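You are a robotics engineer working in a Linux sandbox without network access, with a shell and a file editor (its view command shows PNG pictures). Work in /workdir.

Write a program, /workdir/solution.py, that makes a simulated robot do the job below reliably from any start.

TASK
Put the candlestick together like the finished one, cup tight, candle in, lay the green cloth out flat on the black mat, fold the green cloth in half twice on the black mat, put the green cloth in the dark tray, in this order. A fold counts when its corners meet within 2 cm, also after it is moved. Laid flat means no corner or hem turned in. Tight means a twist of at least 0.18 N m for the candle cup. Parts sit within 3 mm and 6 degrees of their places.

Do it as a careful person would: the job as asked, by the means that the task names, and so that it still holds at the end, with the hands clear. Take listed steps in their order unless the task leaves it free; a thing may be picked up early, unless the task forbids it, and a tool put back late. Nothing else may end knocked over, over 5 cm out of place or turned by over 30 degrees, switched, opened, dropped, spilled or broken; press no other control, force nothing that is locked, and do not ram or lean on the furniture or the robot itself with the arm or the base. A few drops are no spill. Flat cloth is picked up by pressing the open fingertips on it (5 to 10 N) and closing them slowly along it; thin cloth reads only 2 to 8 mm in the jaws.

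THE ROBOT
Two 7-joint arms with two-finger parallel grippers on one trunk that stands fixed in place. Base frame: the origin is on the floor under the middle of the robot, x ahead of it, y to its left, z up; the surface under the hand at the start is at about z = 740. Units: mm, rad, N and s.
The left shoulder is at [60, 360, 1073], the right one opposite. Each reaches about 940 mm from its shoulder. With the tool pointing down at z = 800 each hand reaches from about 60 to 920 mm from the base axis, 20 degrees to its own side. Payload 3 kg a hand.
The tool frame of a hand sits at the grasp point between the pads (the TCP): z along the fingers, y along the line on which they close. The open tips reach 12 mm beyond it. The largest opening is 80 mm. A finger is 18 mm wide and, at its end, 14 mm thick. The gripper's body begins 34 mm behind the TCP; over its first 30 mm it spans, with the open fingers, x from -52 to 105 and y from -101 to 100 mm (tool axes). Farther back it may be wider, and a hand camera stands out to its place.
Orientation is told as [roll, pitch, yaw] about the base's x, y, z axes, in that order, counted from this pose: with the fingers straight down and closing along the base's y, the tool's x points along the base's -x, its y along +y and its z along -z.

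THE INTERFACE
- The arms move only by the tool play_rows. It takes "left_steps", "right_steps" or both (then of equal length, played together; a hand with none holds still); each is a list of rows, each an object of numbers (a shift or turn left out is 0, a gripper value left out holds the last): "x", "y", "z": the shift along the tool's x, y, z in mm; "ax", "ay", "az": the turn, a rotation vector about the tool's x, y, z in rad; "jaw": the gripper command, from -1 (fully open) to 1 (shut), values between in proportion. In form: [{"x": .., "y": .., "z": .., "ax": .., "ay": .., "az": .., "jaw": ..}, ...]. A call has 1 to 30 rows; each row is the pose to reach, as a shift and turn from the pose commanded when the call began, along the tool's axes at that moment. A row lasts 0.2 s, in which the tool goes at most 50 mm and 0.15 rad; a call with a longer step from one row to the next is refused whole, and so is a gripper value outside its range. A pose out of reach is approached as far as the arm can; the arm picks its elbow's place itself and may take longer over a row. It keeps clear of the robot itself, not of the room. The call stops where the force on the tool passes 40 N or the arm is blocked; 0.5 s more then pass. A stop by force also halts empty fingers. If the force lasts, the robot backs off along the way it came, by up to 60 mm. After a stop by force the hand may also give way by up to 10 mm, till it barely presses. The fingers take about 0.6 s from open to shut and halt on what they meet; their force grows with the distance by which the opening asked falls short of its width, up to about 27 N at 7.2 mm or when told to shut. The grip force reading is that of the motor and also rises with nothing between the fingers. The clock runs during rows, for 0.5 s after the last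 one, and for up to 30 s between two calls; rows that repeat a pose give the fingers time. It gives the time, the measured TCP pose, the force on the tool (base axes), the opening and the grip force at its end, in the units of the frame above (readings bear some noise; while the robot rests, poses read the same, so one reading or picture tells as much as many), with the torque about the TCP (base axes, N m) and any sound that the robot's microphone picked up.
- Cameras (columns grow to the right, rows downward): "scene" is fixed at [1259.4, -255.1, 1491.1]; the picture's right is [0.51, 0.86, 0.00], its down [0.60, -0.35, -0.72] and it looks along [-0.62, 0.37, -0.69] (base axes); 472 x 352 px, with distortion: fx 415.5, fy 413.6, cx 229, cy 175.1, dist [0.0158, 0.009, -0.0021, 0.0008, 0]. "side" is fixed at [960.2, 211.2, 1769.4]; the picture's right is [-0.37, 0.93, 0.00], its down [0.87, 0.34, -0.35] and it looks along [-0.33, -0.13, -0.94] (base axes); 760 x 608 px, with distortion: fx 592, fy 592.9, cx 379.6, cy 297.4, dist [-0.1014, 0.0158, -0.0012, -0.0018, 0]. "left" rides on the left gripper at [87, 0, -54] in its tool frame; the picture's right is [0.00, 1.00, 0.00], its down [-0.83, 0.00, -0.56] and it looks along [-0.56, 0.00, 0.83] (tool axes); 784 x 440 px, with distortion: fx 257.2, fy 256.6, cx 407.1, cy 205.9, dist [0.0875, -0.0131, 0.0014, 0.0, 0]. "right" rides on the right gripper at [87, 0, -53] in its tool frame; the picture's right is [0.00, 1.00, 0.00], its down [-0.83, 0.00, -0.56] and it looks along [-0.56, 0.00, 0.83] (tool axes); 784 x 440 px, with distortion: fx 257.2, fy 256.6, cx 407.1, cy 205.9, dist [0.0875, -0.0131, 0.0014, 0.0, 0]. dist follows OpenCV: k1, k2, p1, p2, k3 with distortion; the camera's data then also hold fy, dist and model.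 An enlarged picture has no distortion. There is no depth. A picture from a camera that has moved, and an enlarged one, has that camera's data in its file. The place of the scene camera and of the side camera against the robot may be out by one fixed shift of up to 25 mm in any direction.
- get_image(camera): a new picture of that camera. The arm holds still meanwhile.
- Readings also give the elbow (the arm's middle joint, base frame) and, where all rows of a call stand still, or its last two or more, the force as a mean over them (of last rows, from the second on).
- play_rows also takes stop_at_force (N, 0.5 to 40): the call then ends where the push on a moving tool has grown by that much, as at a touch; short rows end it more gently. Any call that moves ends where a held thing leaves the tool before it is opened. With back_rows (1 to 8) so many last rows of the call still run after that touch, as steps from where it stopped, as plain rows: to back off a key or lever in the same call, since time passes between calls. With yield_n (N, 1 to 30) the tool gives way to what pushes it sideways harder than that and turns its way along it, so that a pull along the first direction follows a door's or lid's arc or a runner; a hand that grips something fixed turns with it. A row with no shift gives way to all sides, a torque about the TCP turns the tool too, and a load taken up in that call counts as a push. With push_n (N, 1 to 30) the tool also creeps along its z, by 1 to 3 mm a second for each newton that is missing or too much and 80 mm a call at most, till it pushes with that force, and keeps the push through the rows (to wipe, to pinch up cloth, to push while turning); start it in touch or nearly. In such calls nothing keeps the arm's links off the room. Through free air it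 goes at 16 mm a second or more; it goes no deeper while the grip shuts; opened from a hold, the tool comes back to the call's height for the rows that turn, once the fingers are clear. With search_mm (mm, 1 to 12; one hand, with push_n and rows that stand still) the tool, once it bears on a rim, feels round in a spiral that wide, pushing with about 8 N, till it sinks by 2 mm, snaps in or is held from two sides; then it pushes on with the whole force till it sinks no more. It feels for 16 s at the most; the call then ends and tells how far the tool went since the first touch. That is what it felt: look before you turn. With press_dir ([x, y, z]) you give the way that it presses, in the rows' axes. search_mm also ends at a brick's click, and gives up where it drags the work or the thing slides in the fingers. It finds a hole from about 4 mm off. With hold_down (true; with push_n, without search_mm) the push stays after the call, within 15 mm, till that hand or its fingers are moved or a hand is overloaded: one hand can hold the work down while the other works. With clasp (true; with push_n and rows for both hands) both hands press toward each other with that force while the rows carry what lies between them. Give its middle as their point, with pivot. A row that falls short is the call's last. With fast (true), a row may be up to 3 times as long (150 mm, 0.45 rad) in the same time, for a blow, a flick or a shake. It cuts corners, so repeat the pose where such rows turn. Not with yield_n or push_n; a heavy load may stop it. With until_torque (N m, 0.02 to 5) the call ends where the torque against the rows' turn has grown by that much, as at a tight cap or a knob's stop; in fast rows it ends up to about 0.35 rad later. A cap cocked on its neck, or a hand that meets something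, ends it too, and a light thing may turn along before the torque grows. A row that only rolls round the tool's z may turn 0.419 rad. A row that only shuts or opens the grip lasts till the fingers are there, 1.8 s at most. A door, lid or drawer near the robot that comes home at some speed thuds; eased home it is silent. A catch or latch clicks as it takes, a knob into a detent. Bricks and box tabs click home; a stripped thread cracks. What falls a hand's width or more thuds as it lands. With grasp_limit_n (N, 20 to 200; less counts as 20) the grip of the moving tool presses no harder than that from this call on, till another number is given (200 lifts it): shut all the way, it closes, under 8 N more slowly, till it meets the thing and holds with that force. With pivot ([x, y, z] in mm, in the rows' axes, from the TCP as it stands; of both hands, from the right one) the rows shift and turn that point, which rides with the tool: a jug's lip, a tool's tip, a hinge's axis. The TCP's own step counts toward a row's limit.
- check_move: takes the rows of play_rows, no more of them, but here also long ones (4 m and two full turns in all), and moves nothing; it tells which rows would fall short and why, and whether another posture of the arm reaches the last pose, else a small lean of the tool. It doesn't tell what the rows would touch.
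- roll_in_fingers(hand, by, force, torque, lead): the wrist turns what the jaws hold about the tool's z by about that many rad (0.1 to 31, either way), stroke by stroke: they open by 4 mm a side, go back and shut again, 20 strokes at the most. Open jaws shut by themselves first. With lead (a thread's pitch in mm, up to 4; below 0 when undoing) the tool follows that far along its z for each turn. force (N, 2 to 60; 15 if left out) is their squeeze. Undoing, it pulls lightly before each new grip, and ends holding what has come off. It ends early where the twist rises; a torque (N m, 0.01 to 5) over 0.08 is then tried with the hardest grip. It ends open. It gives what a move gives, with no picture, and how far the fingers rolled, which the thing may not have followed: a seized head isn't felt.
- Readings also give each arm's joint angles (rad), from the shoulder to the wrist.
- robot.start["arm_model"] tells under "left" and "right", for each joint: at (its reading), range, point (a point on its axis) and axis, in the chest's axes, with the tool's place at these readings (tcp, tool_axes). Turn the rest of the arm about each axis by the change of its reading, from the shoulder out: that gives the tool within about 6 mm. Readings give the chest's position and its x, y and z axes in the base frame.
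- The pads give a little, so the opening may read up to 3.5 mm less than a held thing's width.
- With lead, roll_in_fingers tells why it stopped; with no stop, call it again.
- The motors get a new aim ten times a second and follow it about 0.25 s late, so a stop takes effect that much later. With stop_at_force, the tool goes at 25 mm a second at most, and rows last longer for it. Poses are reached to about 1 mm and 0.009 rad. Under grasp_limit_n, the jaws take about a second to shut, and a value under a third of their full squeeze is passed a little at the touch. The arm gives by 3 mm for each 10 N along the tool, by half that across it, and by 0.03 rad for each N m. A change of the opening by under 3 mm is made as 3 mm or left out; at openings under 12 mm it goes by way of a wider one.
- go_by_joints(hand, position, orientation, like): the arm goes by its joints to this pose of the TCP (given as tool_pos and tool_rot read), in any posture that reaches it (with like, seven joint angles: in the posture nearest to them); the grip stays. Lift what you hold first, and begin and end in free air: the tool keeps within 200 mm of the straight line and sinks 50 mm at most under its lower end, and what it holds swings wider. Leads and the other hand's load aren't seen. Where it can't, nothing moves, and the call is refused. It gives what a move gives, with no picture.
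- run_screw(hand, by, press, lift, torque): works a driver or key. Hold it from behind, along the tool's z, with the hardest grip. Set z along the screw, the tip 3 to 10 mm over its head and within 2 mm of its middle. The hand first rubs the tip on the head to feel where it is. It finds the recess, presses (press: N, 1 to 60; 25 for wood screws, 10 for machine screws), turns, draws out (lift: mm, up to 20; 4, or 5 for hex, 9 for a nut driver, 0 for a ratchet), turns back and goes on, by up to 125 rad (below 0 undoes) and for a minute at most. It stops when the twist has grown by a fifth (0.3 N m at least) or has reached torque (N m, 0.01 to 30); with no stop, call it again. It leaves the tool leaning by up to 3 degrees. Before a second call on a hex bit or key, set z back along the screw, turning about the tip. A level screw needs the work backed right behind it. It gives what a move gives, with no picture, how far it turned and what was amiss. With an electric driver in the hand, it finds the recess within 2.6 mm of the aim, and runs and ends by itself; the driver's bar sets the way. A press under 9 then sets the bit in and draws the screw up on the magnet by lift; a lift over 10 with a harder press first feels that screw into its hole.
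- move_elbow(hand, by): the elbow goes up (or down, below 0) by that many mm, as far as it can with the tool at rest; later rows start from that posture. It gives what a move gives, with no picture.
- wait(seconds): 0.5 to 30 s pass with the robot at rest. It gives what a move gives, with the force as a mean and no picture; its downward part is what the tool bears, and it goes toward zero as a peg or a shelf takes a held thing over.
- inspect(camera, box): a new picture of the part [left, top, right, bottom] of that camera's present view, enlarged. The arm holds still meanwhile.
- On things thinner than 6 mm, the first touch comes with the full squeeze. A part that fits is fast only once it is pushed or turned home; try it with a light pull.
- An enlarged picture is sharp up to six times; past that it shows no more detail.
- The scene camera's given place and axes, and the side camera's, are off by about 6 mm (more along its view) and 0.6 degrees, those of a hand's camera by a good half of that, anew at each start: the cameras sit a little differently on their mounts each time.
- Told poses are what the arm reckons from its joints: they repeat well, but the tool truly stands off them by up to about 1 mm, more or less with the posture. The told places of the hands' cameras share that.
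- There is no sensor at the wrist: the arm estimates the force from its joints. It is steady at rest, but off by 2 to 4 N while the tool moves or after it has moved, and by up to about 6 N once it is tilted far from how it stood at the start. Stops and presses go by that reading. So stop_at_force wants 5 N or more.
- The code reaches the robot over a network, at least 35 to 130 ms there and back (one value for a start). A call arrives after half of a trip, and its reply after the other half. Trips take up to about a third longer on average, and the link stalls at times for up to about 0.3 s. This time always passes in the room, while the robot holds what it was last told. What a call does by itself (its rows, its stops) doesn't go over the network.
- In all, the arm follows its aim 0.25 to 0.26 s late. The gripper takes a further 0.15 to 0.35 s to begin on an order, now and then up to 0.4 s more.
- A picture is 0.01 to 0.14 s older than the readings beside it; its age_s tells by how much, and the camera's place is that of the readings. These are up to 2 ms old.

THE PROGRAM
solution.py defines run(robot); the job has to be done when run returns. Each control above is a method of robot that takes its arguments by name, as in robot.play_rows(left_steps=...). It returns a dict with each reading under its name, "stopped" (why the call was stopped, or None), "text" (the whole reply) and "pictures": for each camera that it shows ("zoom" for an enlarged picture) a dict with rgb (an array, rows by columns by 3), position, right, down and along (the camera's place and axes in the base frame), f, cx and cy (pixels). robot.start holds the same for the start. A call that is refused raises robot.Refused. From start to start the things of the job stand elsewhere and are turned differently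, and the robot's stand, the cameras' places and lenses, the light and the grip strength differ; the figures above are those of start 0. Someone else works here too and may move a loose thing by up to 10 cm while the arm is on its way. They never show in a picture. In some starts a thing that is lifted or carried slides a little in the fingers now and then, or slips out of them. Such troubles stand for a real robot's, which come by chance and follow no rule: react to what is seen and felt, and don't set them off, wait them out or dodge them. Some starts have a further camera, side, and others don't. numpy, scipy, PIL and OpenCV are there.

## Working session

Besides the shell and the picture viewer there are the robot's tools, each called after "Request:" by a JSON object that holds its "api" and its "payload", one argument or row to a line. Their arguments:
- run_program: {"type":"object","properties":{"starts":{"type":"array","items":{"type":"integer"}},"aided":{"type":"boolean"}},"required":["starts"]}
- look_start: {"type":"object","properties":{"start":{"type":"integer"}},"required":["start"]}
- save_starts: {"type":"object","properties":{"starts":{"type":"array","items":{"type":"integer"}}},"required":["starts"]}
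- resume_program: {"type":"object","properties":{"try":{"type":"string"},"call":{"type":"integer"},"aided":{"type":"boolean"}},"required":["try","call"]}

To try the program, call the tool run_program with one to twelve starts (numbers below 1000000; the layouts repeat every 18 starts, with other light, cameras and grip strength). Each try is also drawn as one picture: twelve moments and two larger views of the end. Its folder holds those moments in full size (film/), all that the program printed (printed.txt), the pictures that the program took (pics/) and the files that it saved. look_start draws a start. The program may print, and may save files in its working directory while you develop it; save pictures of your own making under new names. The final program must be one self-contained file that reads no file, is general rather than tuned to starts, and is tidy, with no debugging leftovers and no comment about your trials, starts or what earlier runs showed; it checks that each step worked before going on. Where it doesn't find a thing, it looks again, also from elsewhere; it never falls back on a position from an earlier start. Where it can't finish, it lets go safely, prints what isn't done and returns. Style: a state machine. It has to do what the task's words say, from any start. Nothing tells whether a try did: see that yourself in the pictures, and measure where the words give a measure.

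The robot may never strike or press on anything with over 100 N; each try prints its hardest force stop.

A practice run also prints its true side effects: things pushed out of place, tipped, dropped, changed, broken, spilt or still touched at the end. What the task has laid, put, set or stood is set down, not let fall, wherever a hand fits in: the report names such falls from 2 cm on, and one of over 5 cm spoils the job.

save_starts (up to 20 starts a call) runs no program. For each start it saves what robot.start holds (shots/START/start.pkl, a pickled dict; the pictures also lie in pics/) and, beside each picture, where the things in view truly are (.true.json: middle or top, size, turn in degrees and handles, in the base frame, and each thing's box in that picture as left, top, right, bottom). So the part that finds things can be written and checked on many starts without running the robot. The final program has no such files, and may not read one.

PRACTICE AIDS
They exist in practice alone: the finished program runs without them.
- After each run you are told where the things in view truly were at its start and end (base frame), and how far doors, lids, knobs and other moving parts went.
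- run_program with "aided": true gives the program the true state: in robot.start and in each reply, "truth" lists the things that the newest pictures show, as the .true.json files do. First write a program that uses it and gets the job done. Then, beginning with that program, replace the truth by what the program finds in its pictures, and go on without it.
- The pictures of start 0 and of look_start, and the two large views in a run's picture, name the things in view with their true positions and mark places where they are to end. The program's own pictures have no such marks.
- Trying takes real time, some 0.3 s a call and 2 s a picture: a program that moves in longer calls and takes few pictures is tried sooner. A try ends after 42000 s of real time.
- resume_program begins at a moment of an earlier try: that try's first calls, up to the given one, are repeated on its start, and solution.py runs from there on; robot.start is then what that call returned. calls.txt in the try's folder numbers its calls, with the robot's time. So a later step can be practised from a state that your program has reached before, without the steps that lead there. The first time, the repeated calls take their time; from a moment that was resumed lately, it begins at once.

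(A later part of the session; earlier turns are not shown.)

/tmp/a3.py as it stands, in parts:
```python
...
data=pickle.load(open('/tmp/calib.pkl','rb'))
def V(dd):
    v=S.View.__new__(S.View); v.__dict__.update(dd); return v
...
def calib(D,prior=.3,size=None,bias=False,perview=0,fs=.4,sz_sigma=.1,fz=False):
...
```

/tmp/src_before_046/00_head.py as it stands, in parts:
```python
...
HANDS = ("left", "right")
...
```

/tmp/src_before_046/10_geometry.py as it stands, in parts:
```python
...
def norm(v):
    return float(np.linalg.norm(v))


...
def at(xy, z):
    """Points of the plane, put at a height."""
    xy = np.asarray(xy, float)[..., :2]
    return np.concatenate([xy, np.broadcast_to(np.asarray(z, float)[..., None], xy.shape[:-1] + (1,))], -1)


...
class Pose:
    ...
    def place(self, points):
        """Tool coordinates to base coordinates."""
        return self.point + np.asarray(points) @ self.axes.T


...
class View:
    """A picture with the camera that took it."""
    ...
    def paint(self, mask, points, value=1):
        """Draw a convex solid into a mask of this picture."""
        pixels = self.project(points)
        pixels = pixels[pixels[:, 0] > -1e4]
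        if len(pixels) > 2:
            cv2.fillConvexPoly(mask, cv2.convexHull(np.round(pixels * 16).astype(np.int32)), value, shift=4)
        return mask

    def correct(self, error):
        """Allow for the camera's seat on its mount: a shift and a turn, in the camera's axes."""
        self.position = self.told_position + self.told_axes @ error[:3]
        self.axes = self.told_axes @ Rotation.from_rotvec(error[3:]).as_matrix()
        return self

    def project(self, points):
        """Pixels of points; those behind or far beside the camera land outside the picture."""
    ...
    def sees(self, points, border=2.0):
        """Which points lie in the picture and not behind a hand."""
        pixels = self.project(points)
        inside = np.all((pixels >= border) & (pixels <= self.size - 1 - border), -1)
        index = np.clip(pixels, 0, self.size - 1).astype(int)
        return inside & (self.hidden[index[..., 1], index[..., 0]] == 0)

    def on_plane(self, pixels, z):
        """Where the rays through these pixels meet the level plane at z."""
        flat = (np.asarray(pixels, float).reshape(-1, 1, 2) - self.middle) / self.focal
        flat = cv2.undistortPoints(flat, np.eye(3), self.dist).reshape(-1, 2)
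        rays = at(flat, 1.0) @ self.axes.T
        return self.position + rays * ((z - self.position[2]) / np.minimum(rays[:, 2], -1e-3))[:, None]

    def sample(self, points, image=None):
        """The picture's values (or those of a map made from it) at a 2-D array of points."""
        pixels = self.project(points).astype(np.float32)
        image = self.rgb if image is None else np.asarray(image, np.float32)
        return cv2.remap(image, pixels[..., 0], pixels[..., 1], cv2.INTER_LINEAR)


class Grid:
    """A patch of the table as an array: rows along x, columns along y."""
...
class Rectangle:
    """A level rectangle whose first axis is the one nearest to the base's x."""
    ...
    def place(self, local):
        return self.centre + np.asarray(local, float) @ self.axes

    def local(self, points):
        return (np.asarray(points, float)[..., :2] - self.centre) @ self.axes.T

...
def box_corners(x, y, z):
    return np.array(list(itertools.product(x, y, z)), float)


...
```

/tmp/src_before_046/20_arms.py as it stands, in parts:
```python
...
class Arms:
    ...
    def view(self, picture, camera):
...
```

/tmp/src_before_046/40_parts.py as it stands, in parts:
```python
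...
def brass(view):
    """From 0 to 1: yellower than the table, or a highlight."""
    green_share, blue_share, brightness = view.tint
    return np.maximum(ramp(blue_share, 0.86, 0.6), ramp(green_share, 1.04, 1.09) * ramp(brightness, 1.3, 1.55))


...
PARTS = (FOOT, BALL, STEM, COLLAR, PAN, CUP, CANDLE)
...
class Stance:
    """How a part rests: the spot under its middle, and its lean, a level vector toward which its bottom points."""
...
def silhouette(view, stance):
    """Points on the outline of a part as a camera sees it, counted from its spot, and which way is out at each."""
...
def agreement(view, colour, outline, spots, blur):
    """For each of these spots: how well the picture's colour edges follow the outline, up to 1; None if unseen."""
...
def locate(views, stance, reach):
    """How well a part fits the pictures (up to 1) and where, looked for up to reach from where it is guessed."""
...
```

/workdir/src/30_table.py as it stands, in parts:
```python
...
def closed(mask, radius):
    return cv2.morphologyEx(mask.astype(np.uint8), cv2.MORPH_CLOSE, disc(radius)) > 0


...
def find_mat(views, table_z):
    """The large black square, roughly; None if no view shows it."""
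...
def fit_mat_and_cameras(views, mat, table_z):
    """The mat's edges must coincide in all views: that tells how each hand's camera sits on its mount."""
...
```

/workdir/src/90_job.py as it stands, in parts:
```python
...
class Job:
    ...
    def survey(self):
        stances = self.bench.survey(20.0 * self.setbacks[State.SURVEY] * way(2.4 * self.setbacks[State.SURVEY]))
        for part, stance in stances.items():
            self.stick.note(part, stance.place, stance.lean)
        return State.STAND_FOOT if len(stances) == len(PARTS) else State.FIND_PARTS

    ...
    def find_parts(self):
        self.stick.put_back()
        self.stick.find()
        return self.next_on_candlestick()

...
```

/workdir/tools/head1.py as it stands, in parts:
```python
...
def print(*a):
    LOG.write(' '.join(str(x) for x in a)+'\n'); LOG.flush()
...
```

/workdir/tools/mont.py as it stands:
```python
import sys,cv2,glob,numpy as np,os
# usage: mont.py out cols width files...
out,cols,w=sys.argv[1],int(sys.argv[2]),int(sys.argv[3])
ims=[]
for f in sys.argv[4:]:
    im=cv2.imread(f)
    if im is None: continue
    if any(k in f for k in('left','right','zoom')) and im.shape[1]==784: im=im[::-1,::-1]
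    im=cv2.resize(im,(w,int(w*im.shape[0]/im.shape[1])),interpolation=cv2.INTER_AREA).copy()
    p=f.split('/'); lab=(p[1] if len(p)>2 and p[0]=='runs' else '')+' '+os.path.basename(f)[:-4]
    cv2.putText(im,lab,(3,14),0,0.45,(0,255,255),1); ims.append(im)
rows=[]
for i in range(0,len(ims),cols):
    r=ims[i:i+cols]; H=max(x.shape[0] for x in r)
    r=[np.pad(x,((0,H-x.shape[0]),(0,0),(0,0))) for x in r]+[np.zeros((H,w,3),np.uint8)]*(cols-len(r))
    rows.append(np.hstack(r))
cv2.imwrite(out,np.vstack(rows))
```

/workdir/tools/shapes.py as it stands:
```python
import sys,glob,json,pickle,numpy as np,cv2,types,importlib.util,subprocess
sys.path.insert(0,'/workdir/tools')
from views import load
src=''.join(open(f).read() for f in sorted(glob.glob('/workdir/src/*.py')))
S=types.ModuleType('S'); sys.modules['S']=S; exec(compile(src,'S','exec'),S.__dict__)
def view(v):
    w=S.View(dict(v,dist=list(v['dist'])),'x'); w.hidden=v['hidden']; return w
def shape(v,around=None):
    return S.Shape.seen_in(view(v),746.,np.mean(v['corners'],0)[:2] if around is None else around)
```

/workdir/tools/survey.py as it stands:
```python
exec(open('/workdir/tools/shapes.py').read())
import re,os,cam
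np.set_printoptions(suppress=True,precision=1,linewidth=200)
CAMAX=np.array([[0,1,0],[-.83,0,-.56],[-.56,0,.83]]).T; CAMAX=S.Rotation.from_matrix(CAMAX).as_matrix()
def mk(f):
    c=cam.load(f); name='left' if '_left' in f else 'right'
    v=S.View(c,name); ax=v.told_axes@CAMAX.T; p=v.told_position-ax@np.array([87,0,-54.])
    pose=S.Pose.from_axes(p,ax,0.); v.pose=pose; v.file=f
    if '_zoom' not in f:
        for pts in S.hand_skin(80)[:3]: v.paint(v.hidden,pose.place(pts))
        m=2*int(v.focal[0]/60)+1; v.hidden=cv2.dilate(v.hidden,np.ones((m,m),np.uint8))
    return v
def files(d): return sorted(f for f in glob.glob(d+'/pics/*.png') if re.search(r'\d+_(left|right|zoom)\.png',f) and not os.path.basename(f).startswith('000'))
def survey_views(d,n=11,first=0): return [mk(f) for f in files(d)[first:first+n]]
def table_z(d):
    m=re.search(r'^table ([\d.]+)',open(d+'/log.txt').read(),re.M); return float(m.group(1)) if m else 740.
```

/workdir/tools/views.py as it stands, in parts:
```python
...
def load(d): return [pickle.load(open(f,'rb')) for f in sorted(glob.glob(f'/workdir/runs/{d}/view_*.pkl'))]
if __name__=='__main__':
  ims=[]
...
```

```bash
cd /workdir; cat > /tmp/a5.py <<'E'
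src=open('/tmp/a3.py').read().split("if __name__")[0]; exec(src)
for k in (70,19,22):
    D=data[k]; r,er,b,errs,med=calib(D,bias=True,size=360); print(k,b)
    for i,(vv,m) in enumerate(zip(D['views'],D['marks'])):
        v=V(vv).correct(er[vv['camera']]); e=m[:,2].astype(int); ax=(e+1)%2; sg=np.array([-1,1,1,-1])[e]
        loc=r.local(v.on_plane(m[:,:2],m[:,3])); res=sg*loc[np.arange(len(ax)),ax]-180
        print('  ',i,v.camera[0],v.told_position.round(),' | '.join(f'e{j} {res[e==j][:6].mean():5.1f} {res[e==j][-6:].mean():5.1f} sd{res[e==j].std():.1f}' for j in range(4) if (e==j).sum()>6))
E
python /tmp/a5.py; python tools/mont.py view/a.png 2 780 runs/046_start70/pics/023_right.png runs/046_start70/pics/031_right.png runs/046_start66/pics/023_right.png runs/046_start66/pics/031_right.png
```

```text
70 [1.3 0.5 0. ]
   0 l [ 519.  314. 1113.] e0  -1.8  -2.5 sd0.3 | e1  -4.3  -3.7 sd0.4 | e2  -2.5  -1.8 sd0.4 | e3  -1.4  -1.1 sd0.2
   1 r [ 364. -735. 1114.] e0  -3.0  -2.2 sd0.4 | e1  -2.0  -1.9 sd0.3
   2 l [ 739.  123. 1139.] e0  -2.2  -1.4 sd0.3 | e2  -2.0  -1.6 sd0.3 | e3  -2.8  -2.0 sd0.3
   3 l [ 516.  384. 1112.] e0  -1.9  -2.6 sd0.3 | e1  -3.6  -3.0 sd0.3 | e2  -2.2  -1.9 sd0.3 | e3  -1.9  -1.5 sd0.2
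   4 r [ 712.   12. 1114.] e0   0.5  -1.1 sd0.7 | e1  -3.4  -2.5 sd0.5
   5 r [ 537.  -48. 1114.] e0  -0.3  -1.2 sd0.4 | e2  -3.1   0.6 sd1.4 | e3  -0.1  -0.4 sd0.2
   6 r [ 537. -277. 1112.] e0  -1.3  -0.2 sd0.5 | e1  -3.7  -2.8 sd0.5 | e2  -1.0   0.8 sd1.0 | e3  -0.7  -0.9 sd0.1
   7 r [ 650. -653. 1113.] e0  -0.9  -2.4 sd0.7 | e1  -0.5  -1.0 sd0.3 | e2  -2.9  -4.0 sd0.8 | e3  -2.4  -1.8 sd0.5
   8 r [ 784. -229. 1126.] e0   1.1   0.6 sd0.3 | e1  -0.4   0.0 sd0.2 | e2   0.3  -1.2 sd0.7 | e3  -0.7  -1.0 sd0.3
   9 r [ 740.   64. 1140.] e0  -1.2  -0.9 sd0.2 | e2  -0.8  -1.5 sd0.3 | e3  -1.0  -1.5 sd0.3
   10 r [ 733. -174. 1114.] e0  -1.7  -2.4 sd0.4 | e1  -0.5  -1.6 sd0.4 | e2  -0.1  -0.1 sd0.4 | e3  -0.6  -0.7 sd0.2
19 [0.9 0.6 0. ]
   0 l [ 445.  156. 1124.] e0   0.2   0.3 sd0.1 | e1  -3.1  -3.2 sd0.2 | e2  -3.6  -2.4 sd0.5 | e3  -1.9  -1.2 sd0.3
   1 r [ 363. -736. 1110.] e0  -2.0  -1.6 sd1.3 | e1  -1.4  -0.9 sd0.8
   2 l [ 744.  127. 1139.] e0  -1.0   0.1 sd0.5 | e2  -1.5  -1.2 sd0.2 | e3  -4.2  -3.2 sd0.4
   3 l [ 522.  388. 1113.] e0  -1.6  -2.0 sd0.2 | e1  -2.8  -2.4 sd0.4 | e2  -1.4  -1.0 sd0.3 | e3  -1.6  -1.2 sd0.2
   4 r [ 718.   19. 1114.] e0  -1.4  -1.8 sd0.2 | e1   0.4   0.4 sd0.1
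   5 r [ 543.  -43. 1113.] e0  -0.4  -0.8 sd0.3 | e1  -3.3  -3.0 sd0.3 | e2  -1.8  -0.7 sd0.5 | e3  -0.3  -0.2 sd0.1
   6 r [ 544. -273. 1115.] e0  -0.8  -0.7 sd0.2 | e1  -1.5  -1.8 sd0.3 | e2  -1.3  -1.2 sd0.2 | e3  -1.0  -1.0 sd0.1
   7 r [ 654. -647. 1116.] e0  -0.6  -0.5 sd0.4 | e1  -1.7  -2.0 sd0.2 | e2  -3.9  -3.8 sd0.6 | e3  -1.5  -0.9 sd0.3
   8 r [ 790. -221. 1124.] e0  -1.0  -1.0 sd0.2 | e1  -0.6  -0.9 sd0.2 | e2  -0.5  -0.5 sd0.1 | e3  -1.0  -1.6 sd0.9
   9 r [ 745.   68. 1139.] e0  -1.1  -1.3 sd0.2 | e2  -1.1  -1.0 sd0.2 | e3  -0.6  -0.6 sd0.1
   10 r [ 740. -170. 1114.] e0  -0.9  -1.2 sd0.3 | e1  -1.2  -1.3 sd0.2 | e2  -0.5  -0.5 sd0.2 | e3  -0.8  -0.7 sd0.1
22 [ 0.4  0.4 -0. ]
   0 l [ 549.  283. 1113.] e0  -0.6  -0.6 sd0.1 | e1  -1.4  -1.4 sd0.3 | e2  -0.5   0.0 sd0.3 | e3  -0.3  -0.2 sd0.1
   1 r [ 361. -737. 1114.] e0  -3.4  -3.5 sd0.2 | e1  -1.2  -1.2 sd0.8
   2 l [ 743.  131. 1139.] e0  -0.6  -0.3 sd0.2 | e2  -0.6  -0.3 sd0.2 | e3  -0.7  -0.6 sd0.2
   3 l [ 521.  390. 1114.] e0  -0.5  -0.7 sd0.2 | e1  -0.9  -0.7 sd0.2 | e2  -0.8  -0.5 sd0.2 | e3  -0.7  -0.7 sd0.2
   4 r [ 716.   21. 1114.] e0  -0.5  -0.6 sd0.1 | e1   0.7   0.6 sd0.1
   5 r [ 541.  -40. 1113.] e0  -0.5  -0.7 sd0.3 | e1  -1.2  -1.3 sd0.2 | e2  -0.4  -0.3 sd0.3 | e3  -0.4  -0.4 sd0.1
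   6 r [ 541. -269. 1113.] e0  -0.0  -0.3 sd0.2 | e1  -0.8  -1.2 sd0.3 | e2  -1.5  -1.7 sd0.2 | e3  -0.5  -0.4 sd0.1
   7 r [ 652. -646. 1112.] e0  -1.3  -0.6 sd0.4 | e1  -1.6  -1.8 sd0.1 | e2  -3.1  -2.8 sd0.3 | e3  -1.2  -0.9 sd0.3
   8 r [ 787. -219. 1124.] e0  -0.8  -0.3 sd0.2 | e1  -0.5  -0.7 sd0.1 | e2  -0.6   0.1 sd0.3 | e3  -0.3  -0.5 sd0.1
   9 r [ 743.   71. 1139.] e0  -0.4  -0.7 sd0.2 | e2  -0.4  -0.4 sd0.1 | e3  -0.7  -0.9 sd0.2
   10 r [ 738. -165. 1113.] e0   0.3   0.2 sd0.2 | e1  -0.7  -0.7 sd0.1 | e2  -1.1  -1.3 sd0.3 | e3  -0.6  -0.3 sd0.2
```

View /workdir/view/a.png

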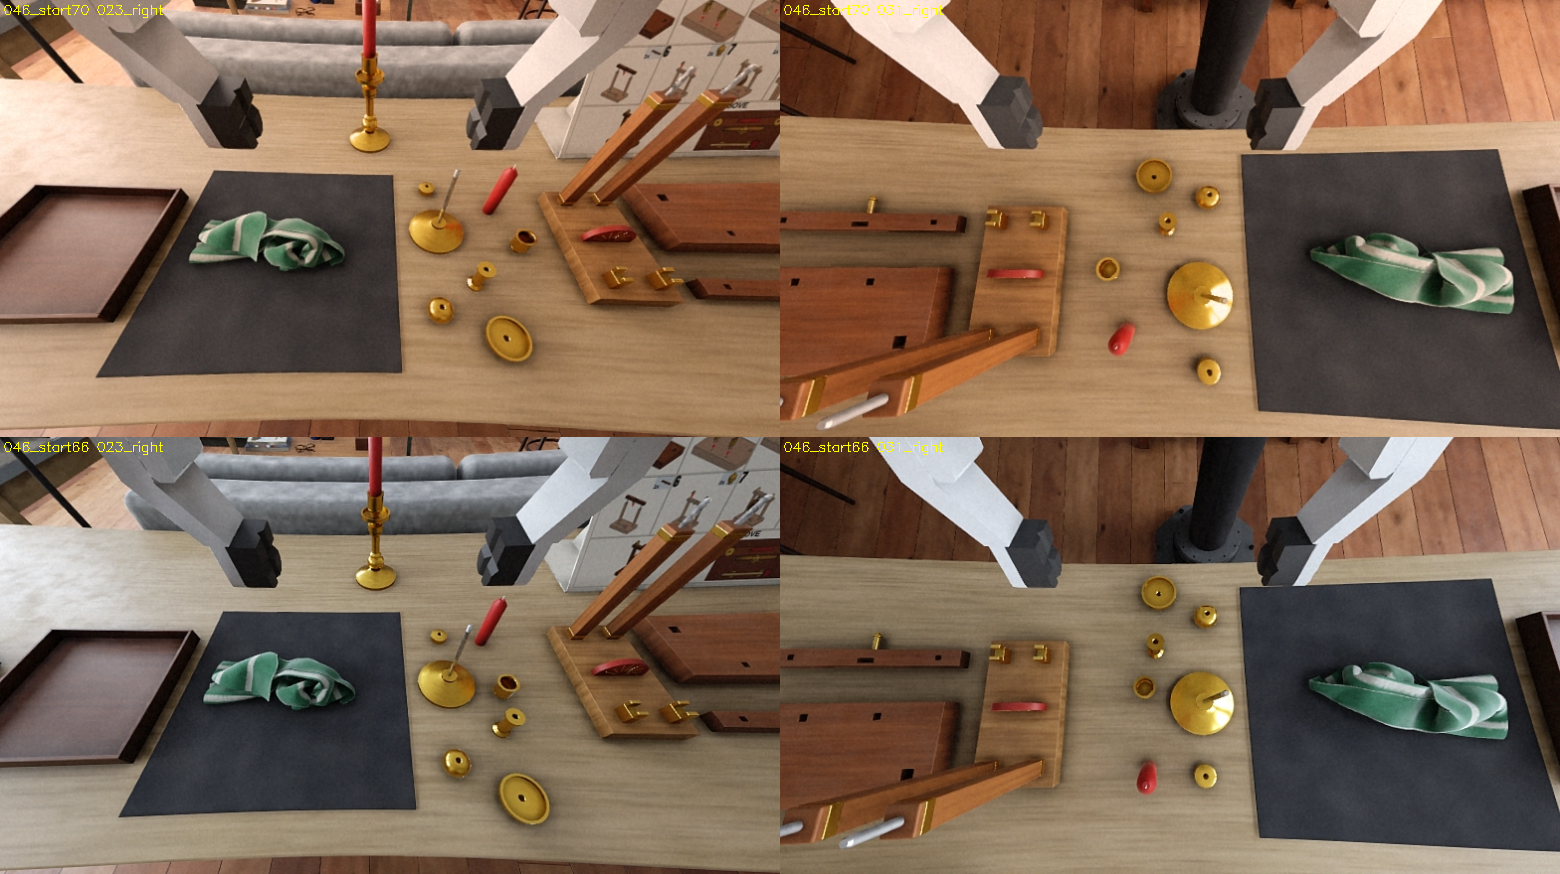

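```bash
cd /workdir; cat > /tmp/a6.py <<'E'
exec(open('/workdir/tools/survey.py').read())
from scipy.optimize import least_squares
data=pickle.load(open('/tmp/calib.pkl','rb'))
def V(dd):
    v=S.View.__new__(S.View); v.__dict__.update(dd); return v
spread=np.array([3.,3,3,.006,.006,.006, .01,.01,3,3,.02,.01,.003,.003])
def calib(D,use,size=360,prior=.3):
    views=[V(v) for v in D['views']]; c,s,yaw=D['mat']; marks=D['marks']; geo=[]; use=np.r_[np.ones(6),use]
    for v,m in zip(views,marks):
        v.f0,v.m0,v.d0=v.focal.copy(),v.middle.copy(),v.dist.copy()
        e=m[:,2].astype(int); ax=(e+1)%2; sg=np.array([-1,1,1,-1])[e]
        P=v.on_plane(m[:,:2],m[:,3]); n=np.zeros((len(e),3)); n[np.arange(len(e)),ax]=1; t=np.zeros((len(e),3)); t[np.arange(len(e)),1-ax]=1
        dn=v.project(P+n)-v.project(P); dt=v.project(P+t)-v.project(P); dt/=np.linalg.norm(dt,axis=1)[:,None]
        geo.append((ax,sg,1/np.abs(dn[:,0]*dt[:,1]-dn[:,1]*dt[:,0])))
    def un(x): return S.Rectangle(x[:2],x[2:4],x[4]/200),{h:x[7+14*k:21+14*k]*spread*use for k,h in enumerate(S.HANDS)}
    def fix(v,e):
        v.correct(e[:6]); v.focal=v.f0*(1+e[6]+np.array([e[7],-e[7]])); v.middle=v.m0+e[8:10]; v.dist=v.d0+np.r_[e[10:14],0]
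    def miss(x):
        r,er=un(x); parts=[prior*x[7:],0.1*x[5:7],(x[2:4]-360)*(10 if size else .001)]
        for i,(v,m,g) in enumerate(zip(views,marks,geo)):
            fix(v,er[v.camera]); loc=r.local(v.on_plane(m[:,:2],m[:,3])); ax,sg,mm=g
            parts.append((sg*loc[np.arange(len(ax)),ax]-r.size[ax]/2)/mm+x[5+S.HANDS.index(v.camera)])
        return np.concatenate(parts)
    x=least_squares(miss,np.r_[c,s,yaw*200,np.zeros(30)],loss='soft_l1',f_scale=.4).x
    r,er=un(x); rest=miss(x)[32:]
    errs=np.array([views[i].on_plane(px,z)[0,:2]-tr for i,n,f,px,z,tr in D['obs']])
    return r,er,x[5:7],errs,np.median(abs(rest))
if __name__=='__main__':
  for name,use in dict(none=[0]*8,f=[1,0,0,0,0,0,0,0],fc=[1,0,1,1,0,0,0,0],fk=[1,0,0,0,1,0,0,0],fck=[1,0,1,1,1,0,0,0],all=[1]*8).items():
    out=[];Z=[]
    for k,D in data.items():
        r,er,b,errs,med=calib(D,use); n=np.linalg.norm(errs,axis=1); out.append((np.sqrt((n**2).mean()),np.median(n),med,*b[:2])); Z+=[er['right']/spread,er['left']/spread]
        if k in(70,19): print('   ',k,round(med,2),b,(er['right']/spread),er['left']/spread)
    out=np.array(out); print(name,'rms',out[:,0].mean().round(2),'worst',out[:,0].max().round(2),'median',out[:,1].mean().round(2),out[:,1].max().round(2),'res',out[:,2].mean().round(3),out[:,2].max().round(3),'bias',out[:,3:].mean(0).round(2).tolist(),out[:,3:].std(0).round(2).tolist()); print('   mean',np.mean(Z,0),'sd',np.std(Z,0).round(2).tolist(),flush=True)
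E
time python /tmp/a6.py
```

```text
    19 0.23 [0.9 0.6] [ 0.9  0.7  4.  -0.4  0.5 -0.2  0.  -0.   0.  -0.   0.   0.  -0.  -0. ] [ 0.   0.  -1.1  0.4  0.1 -0.3 -0.   0.  -0.  -0.  -0.  -0.  -0.  -0. ]
    70 0.23 [1.3 0.5] [-1.4  1.3  1.8  1.   0.4 -2.5  0.   0.   0.   0.  -0.   0.  -0.   0. ] [ 0.7  1.2  1.9 -0.1  0.9  0.4 -0.  -0.  -0.   0.   0.  -0.  -0.   0. ]
none rms 2.12 worst 3.44 median 1.35 2.14 res 0.157 0.228 bias [0.2, 0.33] [0.46, 0.13]
   mean [ 0.4  0.1  0.  -0.2  0.  -0.1  0.   0.   0.   0.   0.   0.   0.   0. ] sd [0.7, 0.73, 1.5, 0.71, 0.64, 0.68, 0.0, 0.0, 0.0, 0.0, 0.0, 0.0, 0.0, 0.0]
    19 0.23 [0.9 0.6] [ 0.9  0.8  4.1 -0.4  0.5 -0.2 -0.1  0.   0.  -0.   0.   0.  -0.   0. ] [-0.1 -0.5 -2.7 -0.2  0.2 -0.4  1.2 -0.   0.  -0.   0.   0.   0.  -0. ]
    70 0.23 [1.2 0.5] [-1.4  1.3  1.9  1.   0.4 -2.5 -0.  -0.  -0.   0.  -0.  -0.  -0.  -0. ] [ 0.7  1.1  1.7 -0.2  0.9  0.4  0.1  0.  -0.  -0.  -0.   0.  -0.  -0. ]
f rms 2.12 worst 3.44 median 1.35 2.14 res 0.154 0.228 bias [0.2, 0.33] [0.47, 0.13]
   mean [ 0.4  0.  -0.1 -0.2  0.  -0.1  0.1  0.   0.   0.   0.   0.   0.   0. ] sd [0.71, 0.75, 1.46, 0.62, 0.65, 0.68, 0.55, 0.0, 0.0, 0.0, 0.0, 0.0, 0.0, 0.0]
    19 0.21 [0.8 0.5] [ 0.8  0.7  4.6  0.2  0.4 -0.3 -0.5  0.  -0.1 -0.4  0.   0.  -0.   0. ] [-2.5 -0.  -2.1 -0.8  0.3  0.   0.7 -0.  -1.5  0.6 -0.  -0.  -0.  -0. ]
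    70 0.22 [1.3 0.5] [-1.6  1.3  1.8  0.9  0.4 -2.4  0.   0.  -0.1  0.1  0.   0.  -0.  -0. ] [ 0.7  1.2  1.5 -0.3  0.9  0.4  0.4 -0.   0.1  0.1  0.  -0.  -0.  -0. ]
fc rms 2.1 worst 3.48 median 1.35 2.12 res 0.142 0.221 bias [0.16, 0.32] [0.48, 0.12]
   mean [ 0.2 -0.   0.3  0.   0.  -0.1 -0.2  0.  -0.2 -0.2  0.   0.   0.   0. ] sd [0.94, 0.73, 1.45, 0.67, 0.64, 0.68, 0.8, 0.0, 0.33, 0.3, 0.0, 0.0, 0.0, 0.0]
    19 0.23 [0.9 0.6] [ 0.9  0.7  3.9 -0.4  0.5 -0.2  0.  -0.  -0.  -0.   0.   0.   0.   0. ] [-0.4 -0.6 -2.1 -0.3  0.5 -0.4  0.8  0.  -0.   0.  -0.1 -0.   0.  -0. ]
    70 0.22 [1.3 0.4] [-1.5  1.1  0.6  0.7  0.4 -2.4  0.6  0.   0.  -0.   0.2 -0.   0.   0. ] [ 0.8  1.2  1.5 -0.1  0.8  0.4  0.3 -0.   0.   0.   0.1 -0.   0.   0. ]
fk rms 2.11 worst 3.24 median 1.34 2.02 res 0.151 0.226 bias [0.21, 0.33] [0.46, 0.12]
   mean [ 0.3 -0.   0.1 -0.3  0.2 -0.1 -0.   0.   0.   0.  -0.1  0.   0.   0. ] sd [0.7, 0.76, 1.26, 0.63, 0.62, 0.67, 0.6, 0.0, 0.0, 0.0, 0.11, 0.0, 0.0, 0.0]
    19 0.2 [0.7 0.5] [ 0.9  0.7  4.9  0.3  0.4 -0.3 -0.7  0.  -0.  -0.5 -0.   0.  -0.   0. ] [-2.1  0.4 -4.4 -0.5 -1.   0.1  1.8 -0.  -2.1  0.5  0.7 -0.  -0.  -0. ]
    70 0.2 [1.4 0.4] [-2.1  1.3 -1.3 -0.7  0.5 -2.2  1.7 -0.  -0.4  0.9  0.3  0.  -0.   0. ] [ 0.9  1.2  1.7 -0.2  0.8  0.5  0.3  0.   0.1  0.1  0.   0.   0.  -0. ]
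fck rms 2.09 worst 3.46 median 1.34 2.28 res 0.137 0.201 bias [0.19, 0.32] [0.45, 0.12]
   mean [ 0.1 -0.   0.6  0.1  0.1 -0.1 -0.4  0.  -0.1 -0.2 -0.1  0.   0.   0. ] sd [0.9, 0.73, 1.63, 0.66, 0.62, 0.67, 1.0, 0.0, 0.42, 0.35, 0.18, 0.0, 0.0, 0.0]
    19 0.15 [0.3 0.5] [ 0.8  1.2  4.6 -0.1  1.3 -0.4 -0.5  0.1  0.3  0.  -0.2  0.2  0.3  0.8] [-1.7  5.3 -0.8  1.3  0.8 -0.5 -2.   1.4 -0.9  2.5  0.2  0.1  0.9  1.2]
    70 0.19 [1.3 0.4] [-2.1  2.1 -1.4 -1.1  1.5 -2.3  1.6  0.2  0.1  1.6  0.4 -0.1  0.4  1. ] [ 1.3  3.5  2.  -0.1  1.4 -0.  -0.5  0.6  0.7  1.5 -0.1  0.1  0.9  0.5]
all rms 2.09 worst 3.51 median 1.33 2.14 res 0.122 0.189 bias [0.2, 0.31] [0.4, 0.12]
   mean [ 0.1 -0.2  0.4 -0.2  0.2 -0.1 -0.2 -0.1 -0.1 -0.2 -0.1  0.1  0.1  0. ] sd [0.89, 1.65, 1.37, 0.7, 0.73, 0.66, 0.82, 0.39, 0.34, 0.9, 0.2, 0.13, 0.41, 0.4]
real	1m24.693s
user	2m47.050s
sys	0m0.268s
```

```bash
cd /workdir; cat > /tmp/a7.py <<'E'
exec(open('/workdir/tools/survey.py').read())
import time
NAMES={'foot':'candlestick foot','ball':'brass ball','stem':'brass stem','collar':'brass collar','drip pan':'drip pan','cup':'candle cup','candle':'red candle'}
def truth(k):
    out={}
    for f in glob.glob(f'/workdir/shots/{k%18}/pics/*.true.json'):
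        for t in json.load(open(f))['things']: out[t['name']]=t
    return out
lat=S.at(np.array(list(S.itertools.product(range(-4,5),repeat=2)),float),0.)
def scores(views,part,spot):
    fit,st=S.locate(views,S.Stance(part,spot),6.)
    per=[];w=[]
    for v in views:
        if not v.sees(st.spot+5*S.UP): continue
        o=S.silhouette(v,st); d=np.linalg.norm(v.position-st.spot)
        a=S.agreement(v,part.colour,o,st.spot+lat*d/600,.8)
        if a is not None: per.append((a[40],a.reshape(9,9)[2:7,2:7].max(),a.max())); w.append((400/d)**2)
    per=np.array(per).reshape(-1,3); w=np.array(w)
    return np.r_[fit,per.mean(0)[1:],w@per/w.sum()] if len(w) else np.zeros(6)
res={}
for d in sorted(glob.glob('/workdir/runs/021_start*'))+sorted(glob.glob('/workdir/runs/046_start*')):
    k=int(d.split('start')[1]); views=survey_views(d); tz=table_z(d)
    mat=S.find_mat(views[:2],tz) or S.find_mat(views,tz); mat,err=S.fit_mat_and_cameras(views,mat,tz); T=truth(k)
    B=S.PARTS[:6]
    M=np.array([[scores(views[4:9],p,np.array([*T[NAMES[q.name]]['centre'][:2],tz])) for q in B] for p in B])
    res[k]=M; print(k,'true',np.round(np.diagonal(M).T[:,0],2).tolist(),np.round(np.diagonal(M).T[:,2],2).tolist(),flush=True)
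pickle.dump(res,open('/tmp/sc.pkl','wb'))
A=np.array(list(res.values()))
for j,n in enumerate('common half full wcommon whalf wfull'.split()):
    X=A[...,j]; tr=np.array([np.diag(x) for x in X]); fl=X-np.eye(6)*9
    print(n,'true min',tr.min(0).round(2).tolist(),'mean',tr.mean(0).round(2).tolist(),'| false max',fl.max(2).max(0).round(2).tolist(),'mean',fl.max(2).mean(0).round(2).tolist())
E
time python /tmp/a7.py
```

```text
12 true [0.69, 0.71, 0.71, 0.73, 0.8, 0.67] [0.69, 0.74, 0.72, 0.75, 0.82, 0.7]
13 true [0.72, 0.6, 0.69, 0.66, 0.77, 0.68] [0.73, 0.67, 0.7, 0.7, 0.81, 0.71]
14 true [0.73, 0.71, 0.77, 0.7, 0.8, 0.72] [0.73, 0.74, 0.79, 0.73, 0.8, 0.72]
15 true [0.71, 0.69, 0.65, 0.66, 0.81, 0.7] [0.73, 0.75, 0.69, 0.7, 0.83, 0.7]
16 true [0.69, 0.66, 0.69, 0.61, 0.77, 0.68] [0.72, 0.73, 0.7, 0.68, 0.79, 0.72]
17 true [0.71, 0.74, 0.65, 0.72, 0.77, 0.59] [0.72, 0.77, 0.67, 0.74, 0.78, 0.63]
18 true [0.74, 0.79, 0.69, 0.77, 0.77, 0.61] [0.75, 0.81, 0.7, 0.79, 0.79, 0.65]
19 true [0.72, 0.72, 0.73, 0.69, 0.75, 0.52] [0.75, 0.77, 0.74, 0.75, 0.81, 0.6]
20 true [0.71, 0.73, 0.71, 0.67, 0.73, 0.66] [0.74, 0.79, 0.72, 0.71, 0.79, 0.69]
21 true [0.68, 0.71, 0.69, 0.78, 0.75, 0.61] [0.69, 0.75, 0.71, 0.78, 0.79, 0.67]
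22 true [0.7, 0.72, 0.71, 0.73, 0.67, 0.68] [0.72, 0.78, 0.73, 0.76, 0.73, 0.7]
23 true [0.7, 0.72, 0.74, 0.7, 0.74, 0.68] [0.72, 0.79, 0.75, 0.74, 0.77, 0.72]
60 true [0.71, 0.72, 0.64, 0.69, 0.73, 0.63] [0.74, 0.77, 0.67, 0.76, 0.77, 0.66]
61 true [0.73, 0.77, 0.73, 0.71, 0.81, 0.7] [0.74, 0.8, 0.75, 0.74, 0.82, 0.73]
62 true [0.67, 0.64, 0.71, 0.63, 0.71, 0.65] [0.68, 0.73, 0.72, 0.65, 0.75, 0.68]
63 true [0.67, 0.68, 0.76, 0.61, 0.7, 0.65] [0.68, 0.74, 0.76, 0.65, 0.73, 0.68]
64 true [0.72, 0.71, 0.77, 0.74, 0.74, 0.71] [0.73, 0.77, 0.77, 0.78, 0.78, 0.74]
65 true [0.69, 0.69, 0.71, 0.65, 0.71, 0.55] [0.74, 0.78, 0.75, 0.75, 0.78, 0.63]
66 true [0.71, 0.78, 0.74, 0.77, 0.81, 0.63] [0.72, 0.8, 0.75, 0.78, 0.84, 0.67]
67 true [0.74, 0.67, 0.72, 0.7, 0.78, 0.7] [0.75, 0.71, 0.73, 0.74, 0.83, 0.73]
68 true [0.7, 0.72, 0.77, 0.69, 0.76, 0.72] [0.72, 0.75, 0.77, 0.73, 0.78, 0.73]
69 true [0.71, 0.72, 0.69, 0.66, 0.8, 0.65] [0.73, 0.78, 0.73, 0.71, 0.82, 0.69]
70 true [0.71, 0.74, 0.74, 0.6, 0.74, 0.61] [0.77, 0.8, 0.77, 0.74, 0.78, 0.71]
71 true [0.7, 0.69, 0.64, 0.71, 0.74, 0.54] [0.71, 0.75, 0.65, 0.74, 0.76, 0.61]
common true min [0.67, 0.6, 0.64, 0.6, 0.67, 0.52] mean [0.71, 0.71, 0.71, 0.69, 0.76, 0.65] | false max [0.1, 0.47, 0.34, 0.51, 0.23, 0.39] mean [0.06, 0.41, 0.28, 0.44, 0.21, 0.36]
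half true min [0.68, 0.66, 0.65, 0.64, 0.72, 0.58] mean [0.73, 0.76, 0.73, 0.73, 0.79, 0.68] | false max [0.1, 0.5, 0.35, 0.55, 0.25, 0.44] mean [0.07, 0.44, 0.31, 0.5, 0.23, 0.41]
full true min [0.68, 0.67, 0.65, 0.65, 0.73, 0.6] mean [0.73, 0.76, 0.73, 0.73, 0.79, 0.69] | false max [0.11, 0.52, 0.36, 0.57, 0.26, 0.49] mean [0.08, 0.45, 0.32, 0.52, 0.24, 0.44]
wcommon true min [0.68, 0.66, 0.65, 0.63, 0.72, 0.54] mean [0.71, 0.75, 0.73, 0.74, 0.77, 0.65] | false max [0.08, 0.5, 0.36, 0.49, 0.21, 0.39] mean [0.05, 0.43, 0.31, 0.43, 0.2, 0.37]
whalf true min [0.7, 0.71, 0.68, 0.71, 0.74, 0.59] mean [0.74, 0.8, 0.74, 0.77, 0.8, 0.68] | false max [0.1, 0.54, 0.37, 0.54, 0.23, 0.45] mean [0.06, 0.46, 0.33, 0.49, 0.21, 0.42]
wfull true min [0.7, 0.72, 0.68, 0.72, 0.74, 0.61] mean [0.74, 0.8, 0.74, 0.78, 0.8, 0.69] | false max [0.11, 0.55, 0.38, 0.55, 0.24, 0.49] mean [0.08, 0.47, 0.34, 0.51, 0.22, 0.46]
real	1m0.737s
user	1m15.673s
sys	0m0.363s
```

```bash
cd /workdir; cat > /tmp/a8.py <<'E'
exec(open('/tmp/a7.py').read().split('lat=')[0])
d='/workdir/runs/046_start70'; k=70
views=survey_views(d); tz=table_z(d)
mat=S.find_mat(views[:2],tz); mat,err=S.fit_mat_and_cameras(views,mat,tz); T=truth(k)
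fs=[f for f in files(d)[11:] if '_right' in f]
sets=[views[4:9]]+[[mk(f).correct(err['right']) for f in fs[i:i+5]] for i in range(0,35,5)]
ims=[]
for vs in sets:
    t=time.time(); r=S.find_parts(vs,S.PARTS,tz); print(vs[0].file[-13:],vs[0].position,round(time.time()-t),{p.name:s.place.round(0).tolist() for p,s in r.items()},flush=True)
    grid = S.Grid((550, -420), (950, -100), 1.0); points = S.at(grid.xy, tz + 9.0)
    shown = np.array([view.sees(points) for view in vs]); votes = np.array([view.sample(points, S.closed(S.brass(view) > 0.6, 2)) for view in vs]) * shown
    ims.append(cv2.applyColorMap((votes.sum(0)/np.maximum(shown.sum(0),1)*255).astype(np.uint8),cv2.COLORMAP_JET)[::-1,::-1])
cv2.imwrite('/workdir/view/a.png',np.vstack([np.hstack(ims[:4]),np.hstack(ims[4:8])]))
E
time python /tmp/a8.py
```

```text
021_right.png [ 709.8    4.8 1111. ] 3 {'foot': [796.0, -159.0], 'ball': [655.0, -146.0], 'stem': [701.0, -206.0], 'collar': [891.0, -152.0], 'drip pan': [622.0, -226.0], 'cup': [764.0, -284.0]}
041_right.png [ 715.    14.1 1110.7] 3 {'foot': [796.0, -159.0], 'ball': [655.0, -145.0], 'stem': [701.0, -206.0], 'collar': [891.0, -150.0], 'drip pan': [623.0, -226.0], 'cup': [764.0, -284.0], 'candle': [846.0, -259.0]}
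092_right.png [ 715.    14.3 1112.3] 3 {'foot': [614.0, -343.0], 'ball': [655.0, -144.0], 'stem': [701.0, -205.0], 'collar': [892.0, -149.0], 'drip pan': [622.0, -226.0], 'cup': [764.0, -284.0], 'candle': [845.0, -260.0]}
002_right.png [ 517.1 -104.5 1111.3] 14 {'collar': [890.0, -153.0], 'drip pan': [620.0, -230.0], 'cup': [761.0, -287.0], 'foot': [611.0, -347.0], 'candle': [845.0, -262.0]}
027_right.png [ 756.6  -37.5 1107.9] 10 {'foot': [612.0, -347.0], 'collar': [892.0, -154.0], 'drip pan': [621.0, -230.0], 'cup': [763.0, -287.0], 'candle': [845.0, -263.0]}
042_right.png [ 686.    54.9 1104.9] 8 {'foot': [612.0, -347.0], 'collar': [892.0, -153.0], 'drip pan': [621.0, -230.0], 'cup': [764.0, -287.0], 'candle': [845.0, -262.0]}
059_right.png [ 684.5  -46.8 1111.5] 9 {'foot': [611.0, -347.0], 'collar': [890.0, -153.0], 'drip pan': [620.0, -230.0], 'cup': [761.0, -287.0], 'candle': [844.0, -262.0]}
076_right.png [ 708.3   -4.2 1109.7] 8 {'foot': [612.0, -346.0], 'collar': [891.0, -153.0], 'drip pan': [620.0, -230.0], 'cup': [762.0, -287.0], 'candle': [844.0, -262.0]}
real	1m1.402s
user	1m1.339s
sys	0m0.816s
```

View /workdir/view/a.png

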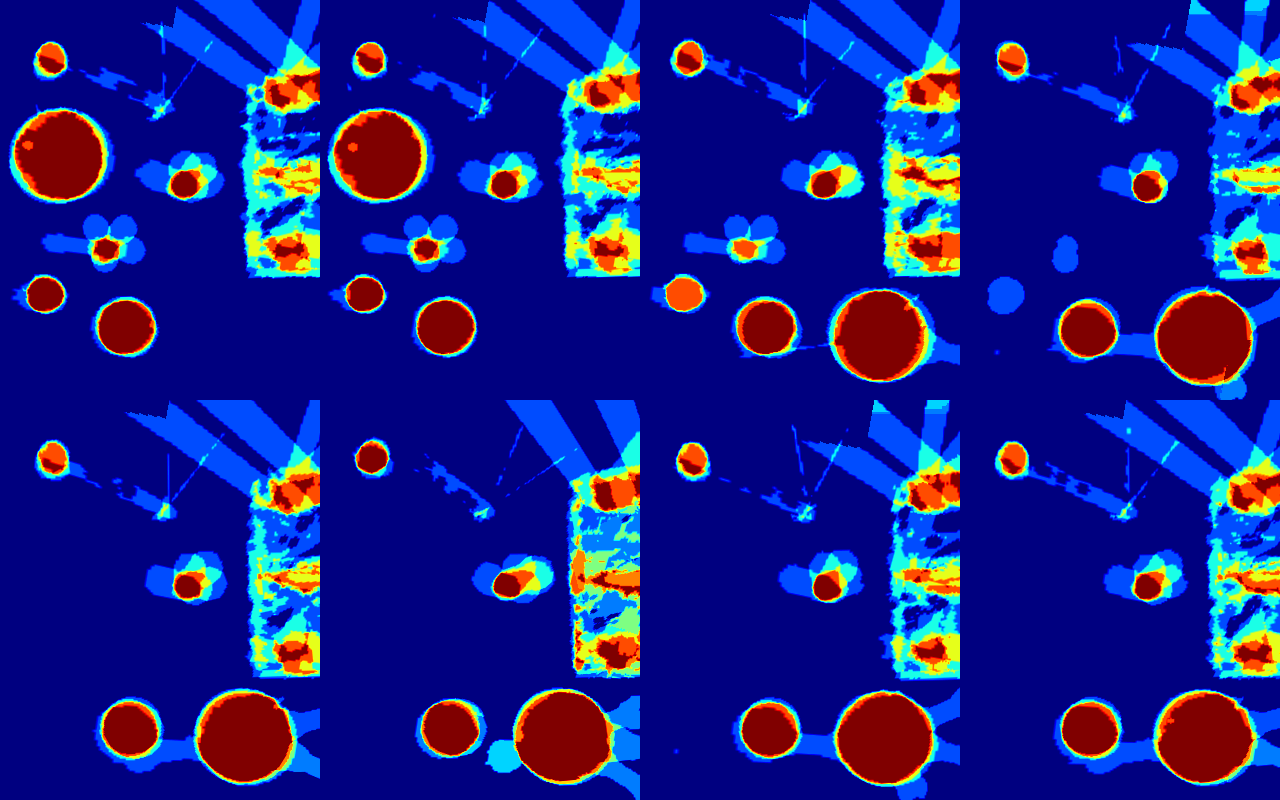

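```bash
cd /workdir; cat > /tmp/a9.py <<'E'
exec(open('/tmp/a7.py').read().split('lat=')[0])
for d in ['046_start70','021_start19','046_start62','046_start66','046_start65','046_start71','046_start60']:
    d='/workdir/runs/'+d; k=int(d.split('start')[1]); views=survey_views(d); tz=table_z(d)
    mat=S.find_mat(views[:2],tz); mat,err=S.fit_mat_and_cameras(views,mat,tz); T=truth(k)
    dy=100*(k%18==3); out={}
    for v in views[4:9]:
        g,b,br=v.tint; B=S.brass(v)>.6
        m=v.paint(np.zeros(g.shape,np.uint8),S.box_corners((680,840),(-460+dy,-360+dy),(740,760)))>0
        out.setdefault('block',[]).append(np.c_[g[m&B],b[m&B]])
        for p in S.PARTS:
            st=S.Stance(p,[*T[NAMES[p.name]]['centre'][:2],tz]); m=cv2.erode(v.paint(np.zeros(g.shape,np.uint8),st.points.reshape(-1,3)),np.ones((3,3)))>0
            if p.name!='candle': m&=B
            out.setdefault(p.name,[]).append(np.c_[g[m],b[m]])
    print(k,' '.join(f"{n[:5]}({len(np.concatenate(x))}) g{np.percentile(np.concatenate(x)[:,0],[5,25,50,95]).round(2).tolist()}" for n,x in out.items() if len(np.concatenate(x)) and n in('block','cup','stem','collar','ball')), 'candle',np.percentile(np.concatenate(out['candle']),[10,50,90],axis=0).T.round(2).tolist())
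E
time python /tmp/a9.py
```

```text
70 block(11785) g[0.4, 0.66, 0.75, 0.85] ball(1960) g[0.68, 0.77, 0.85, 0.98] stem(1636) g[0.65, 0.74, 0.85, 0.94] colla(924) g[0.67, 0.88, 0.91, 0.98] cup(1612) g[0.31, 0.61, 0.72, 0.93] candle [[0.19, 0.3, 0.64], [0.71, 0.96, 1.16]]
19 block(6317) g[0.35, 0.62, 0.73, 0.9] ball(1974) g[0.71, 0.79, 0.87, 0.97] stem(1770) g[0.68, 0.75, 0.86, 0.96] colla(1021) g[0.75, 0.89, 0.93, 0.99] cup(1517) g[0.31, 0.63, 0.72, 0.96] candle [[0.21, 0.31, 0.53], [0.84, 1.06, 1.21]]
62 block(3897) g[0.43, 0.68, 0.79, 1.02] ball(1767) g[0.81, 0.92, 0.99, 1.16] stem(1668) g[0.76, 0.86, 0.96, 1.14] colla(925) g[0.91, 0.99, 1.04, 1.15] cup(1789) g[0.46, 0.76, 0.86, 1.04] candle [[0.23, 0.36, 0.63], [1.0, 1.14, 1.28]]
66 block(5685) g[0.37, 0.63, 0.73, 0.9] ball(2011) g[0.7, 0.78, 0.87, 1.0] stem(1678) g[0.67, 0.74, 0.84, 0.96] colla(965) g[0.71, 0.87, 0.92, 0.99] cup(1549) g[0.34, 0.59, 0.72, 0.93] candle [[0.2, 0.27, 0.47], [0.91, 1.1, 1.23]]
65 block(8771) g[0.42, 0.66, 0.76, 0.9] ball(2304) g[0.72, 0.8, 0.87, 1.0] stem(1779) g[0.66, 0.74, 0.87, 0.99] colla(958) g[0.78, 0.9, 0.93, 1.0] cup(1709) g[0.4, 0.59, 0.77, 0.96] candle [[0.19, 0.3, 0.53], [0.85, 1.05, 1.2]]
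71 block(9023) g[0.41, 0.67, 0.76, 0.88] ball(1889) g[0.71, 0.79, 0.87, 1.0] stem(1594) g[0.66, 0.74, 0.85, 0.97] colla(992) g[0.75, 0.89, 0.92, 0.99] cup(1815) g[0.35, 0.63, 0.74, 0.94] candle [[0.2, 0.29, 0.5], [0.86, 1.05, 1.21]]
60 block(6068) g[0.38, 0.63, 0.74, 0.91] ball(2092) g[0.72, 0.8, 0.88, 0.98] stem(1655) g[0.67, 0.73, 0.85, 0.97] colla(960) g[0.77, 0.9, 0.94, 1.01] cup(1703) g[0.36, 0.63, 0.75, 0.94] candle [[0.21, 0.32, 0.53], [0.82, 1.03, 1.17]]
real	0m6.399s
user	0m10.245s
sys	0m0.120s
```

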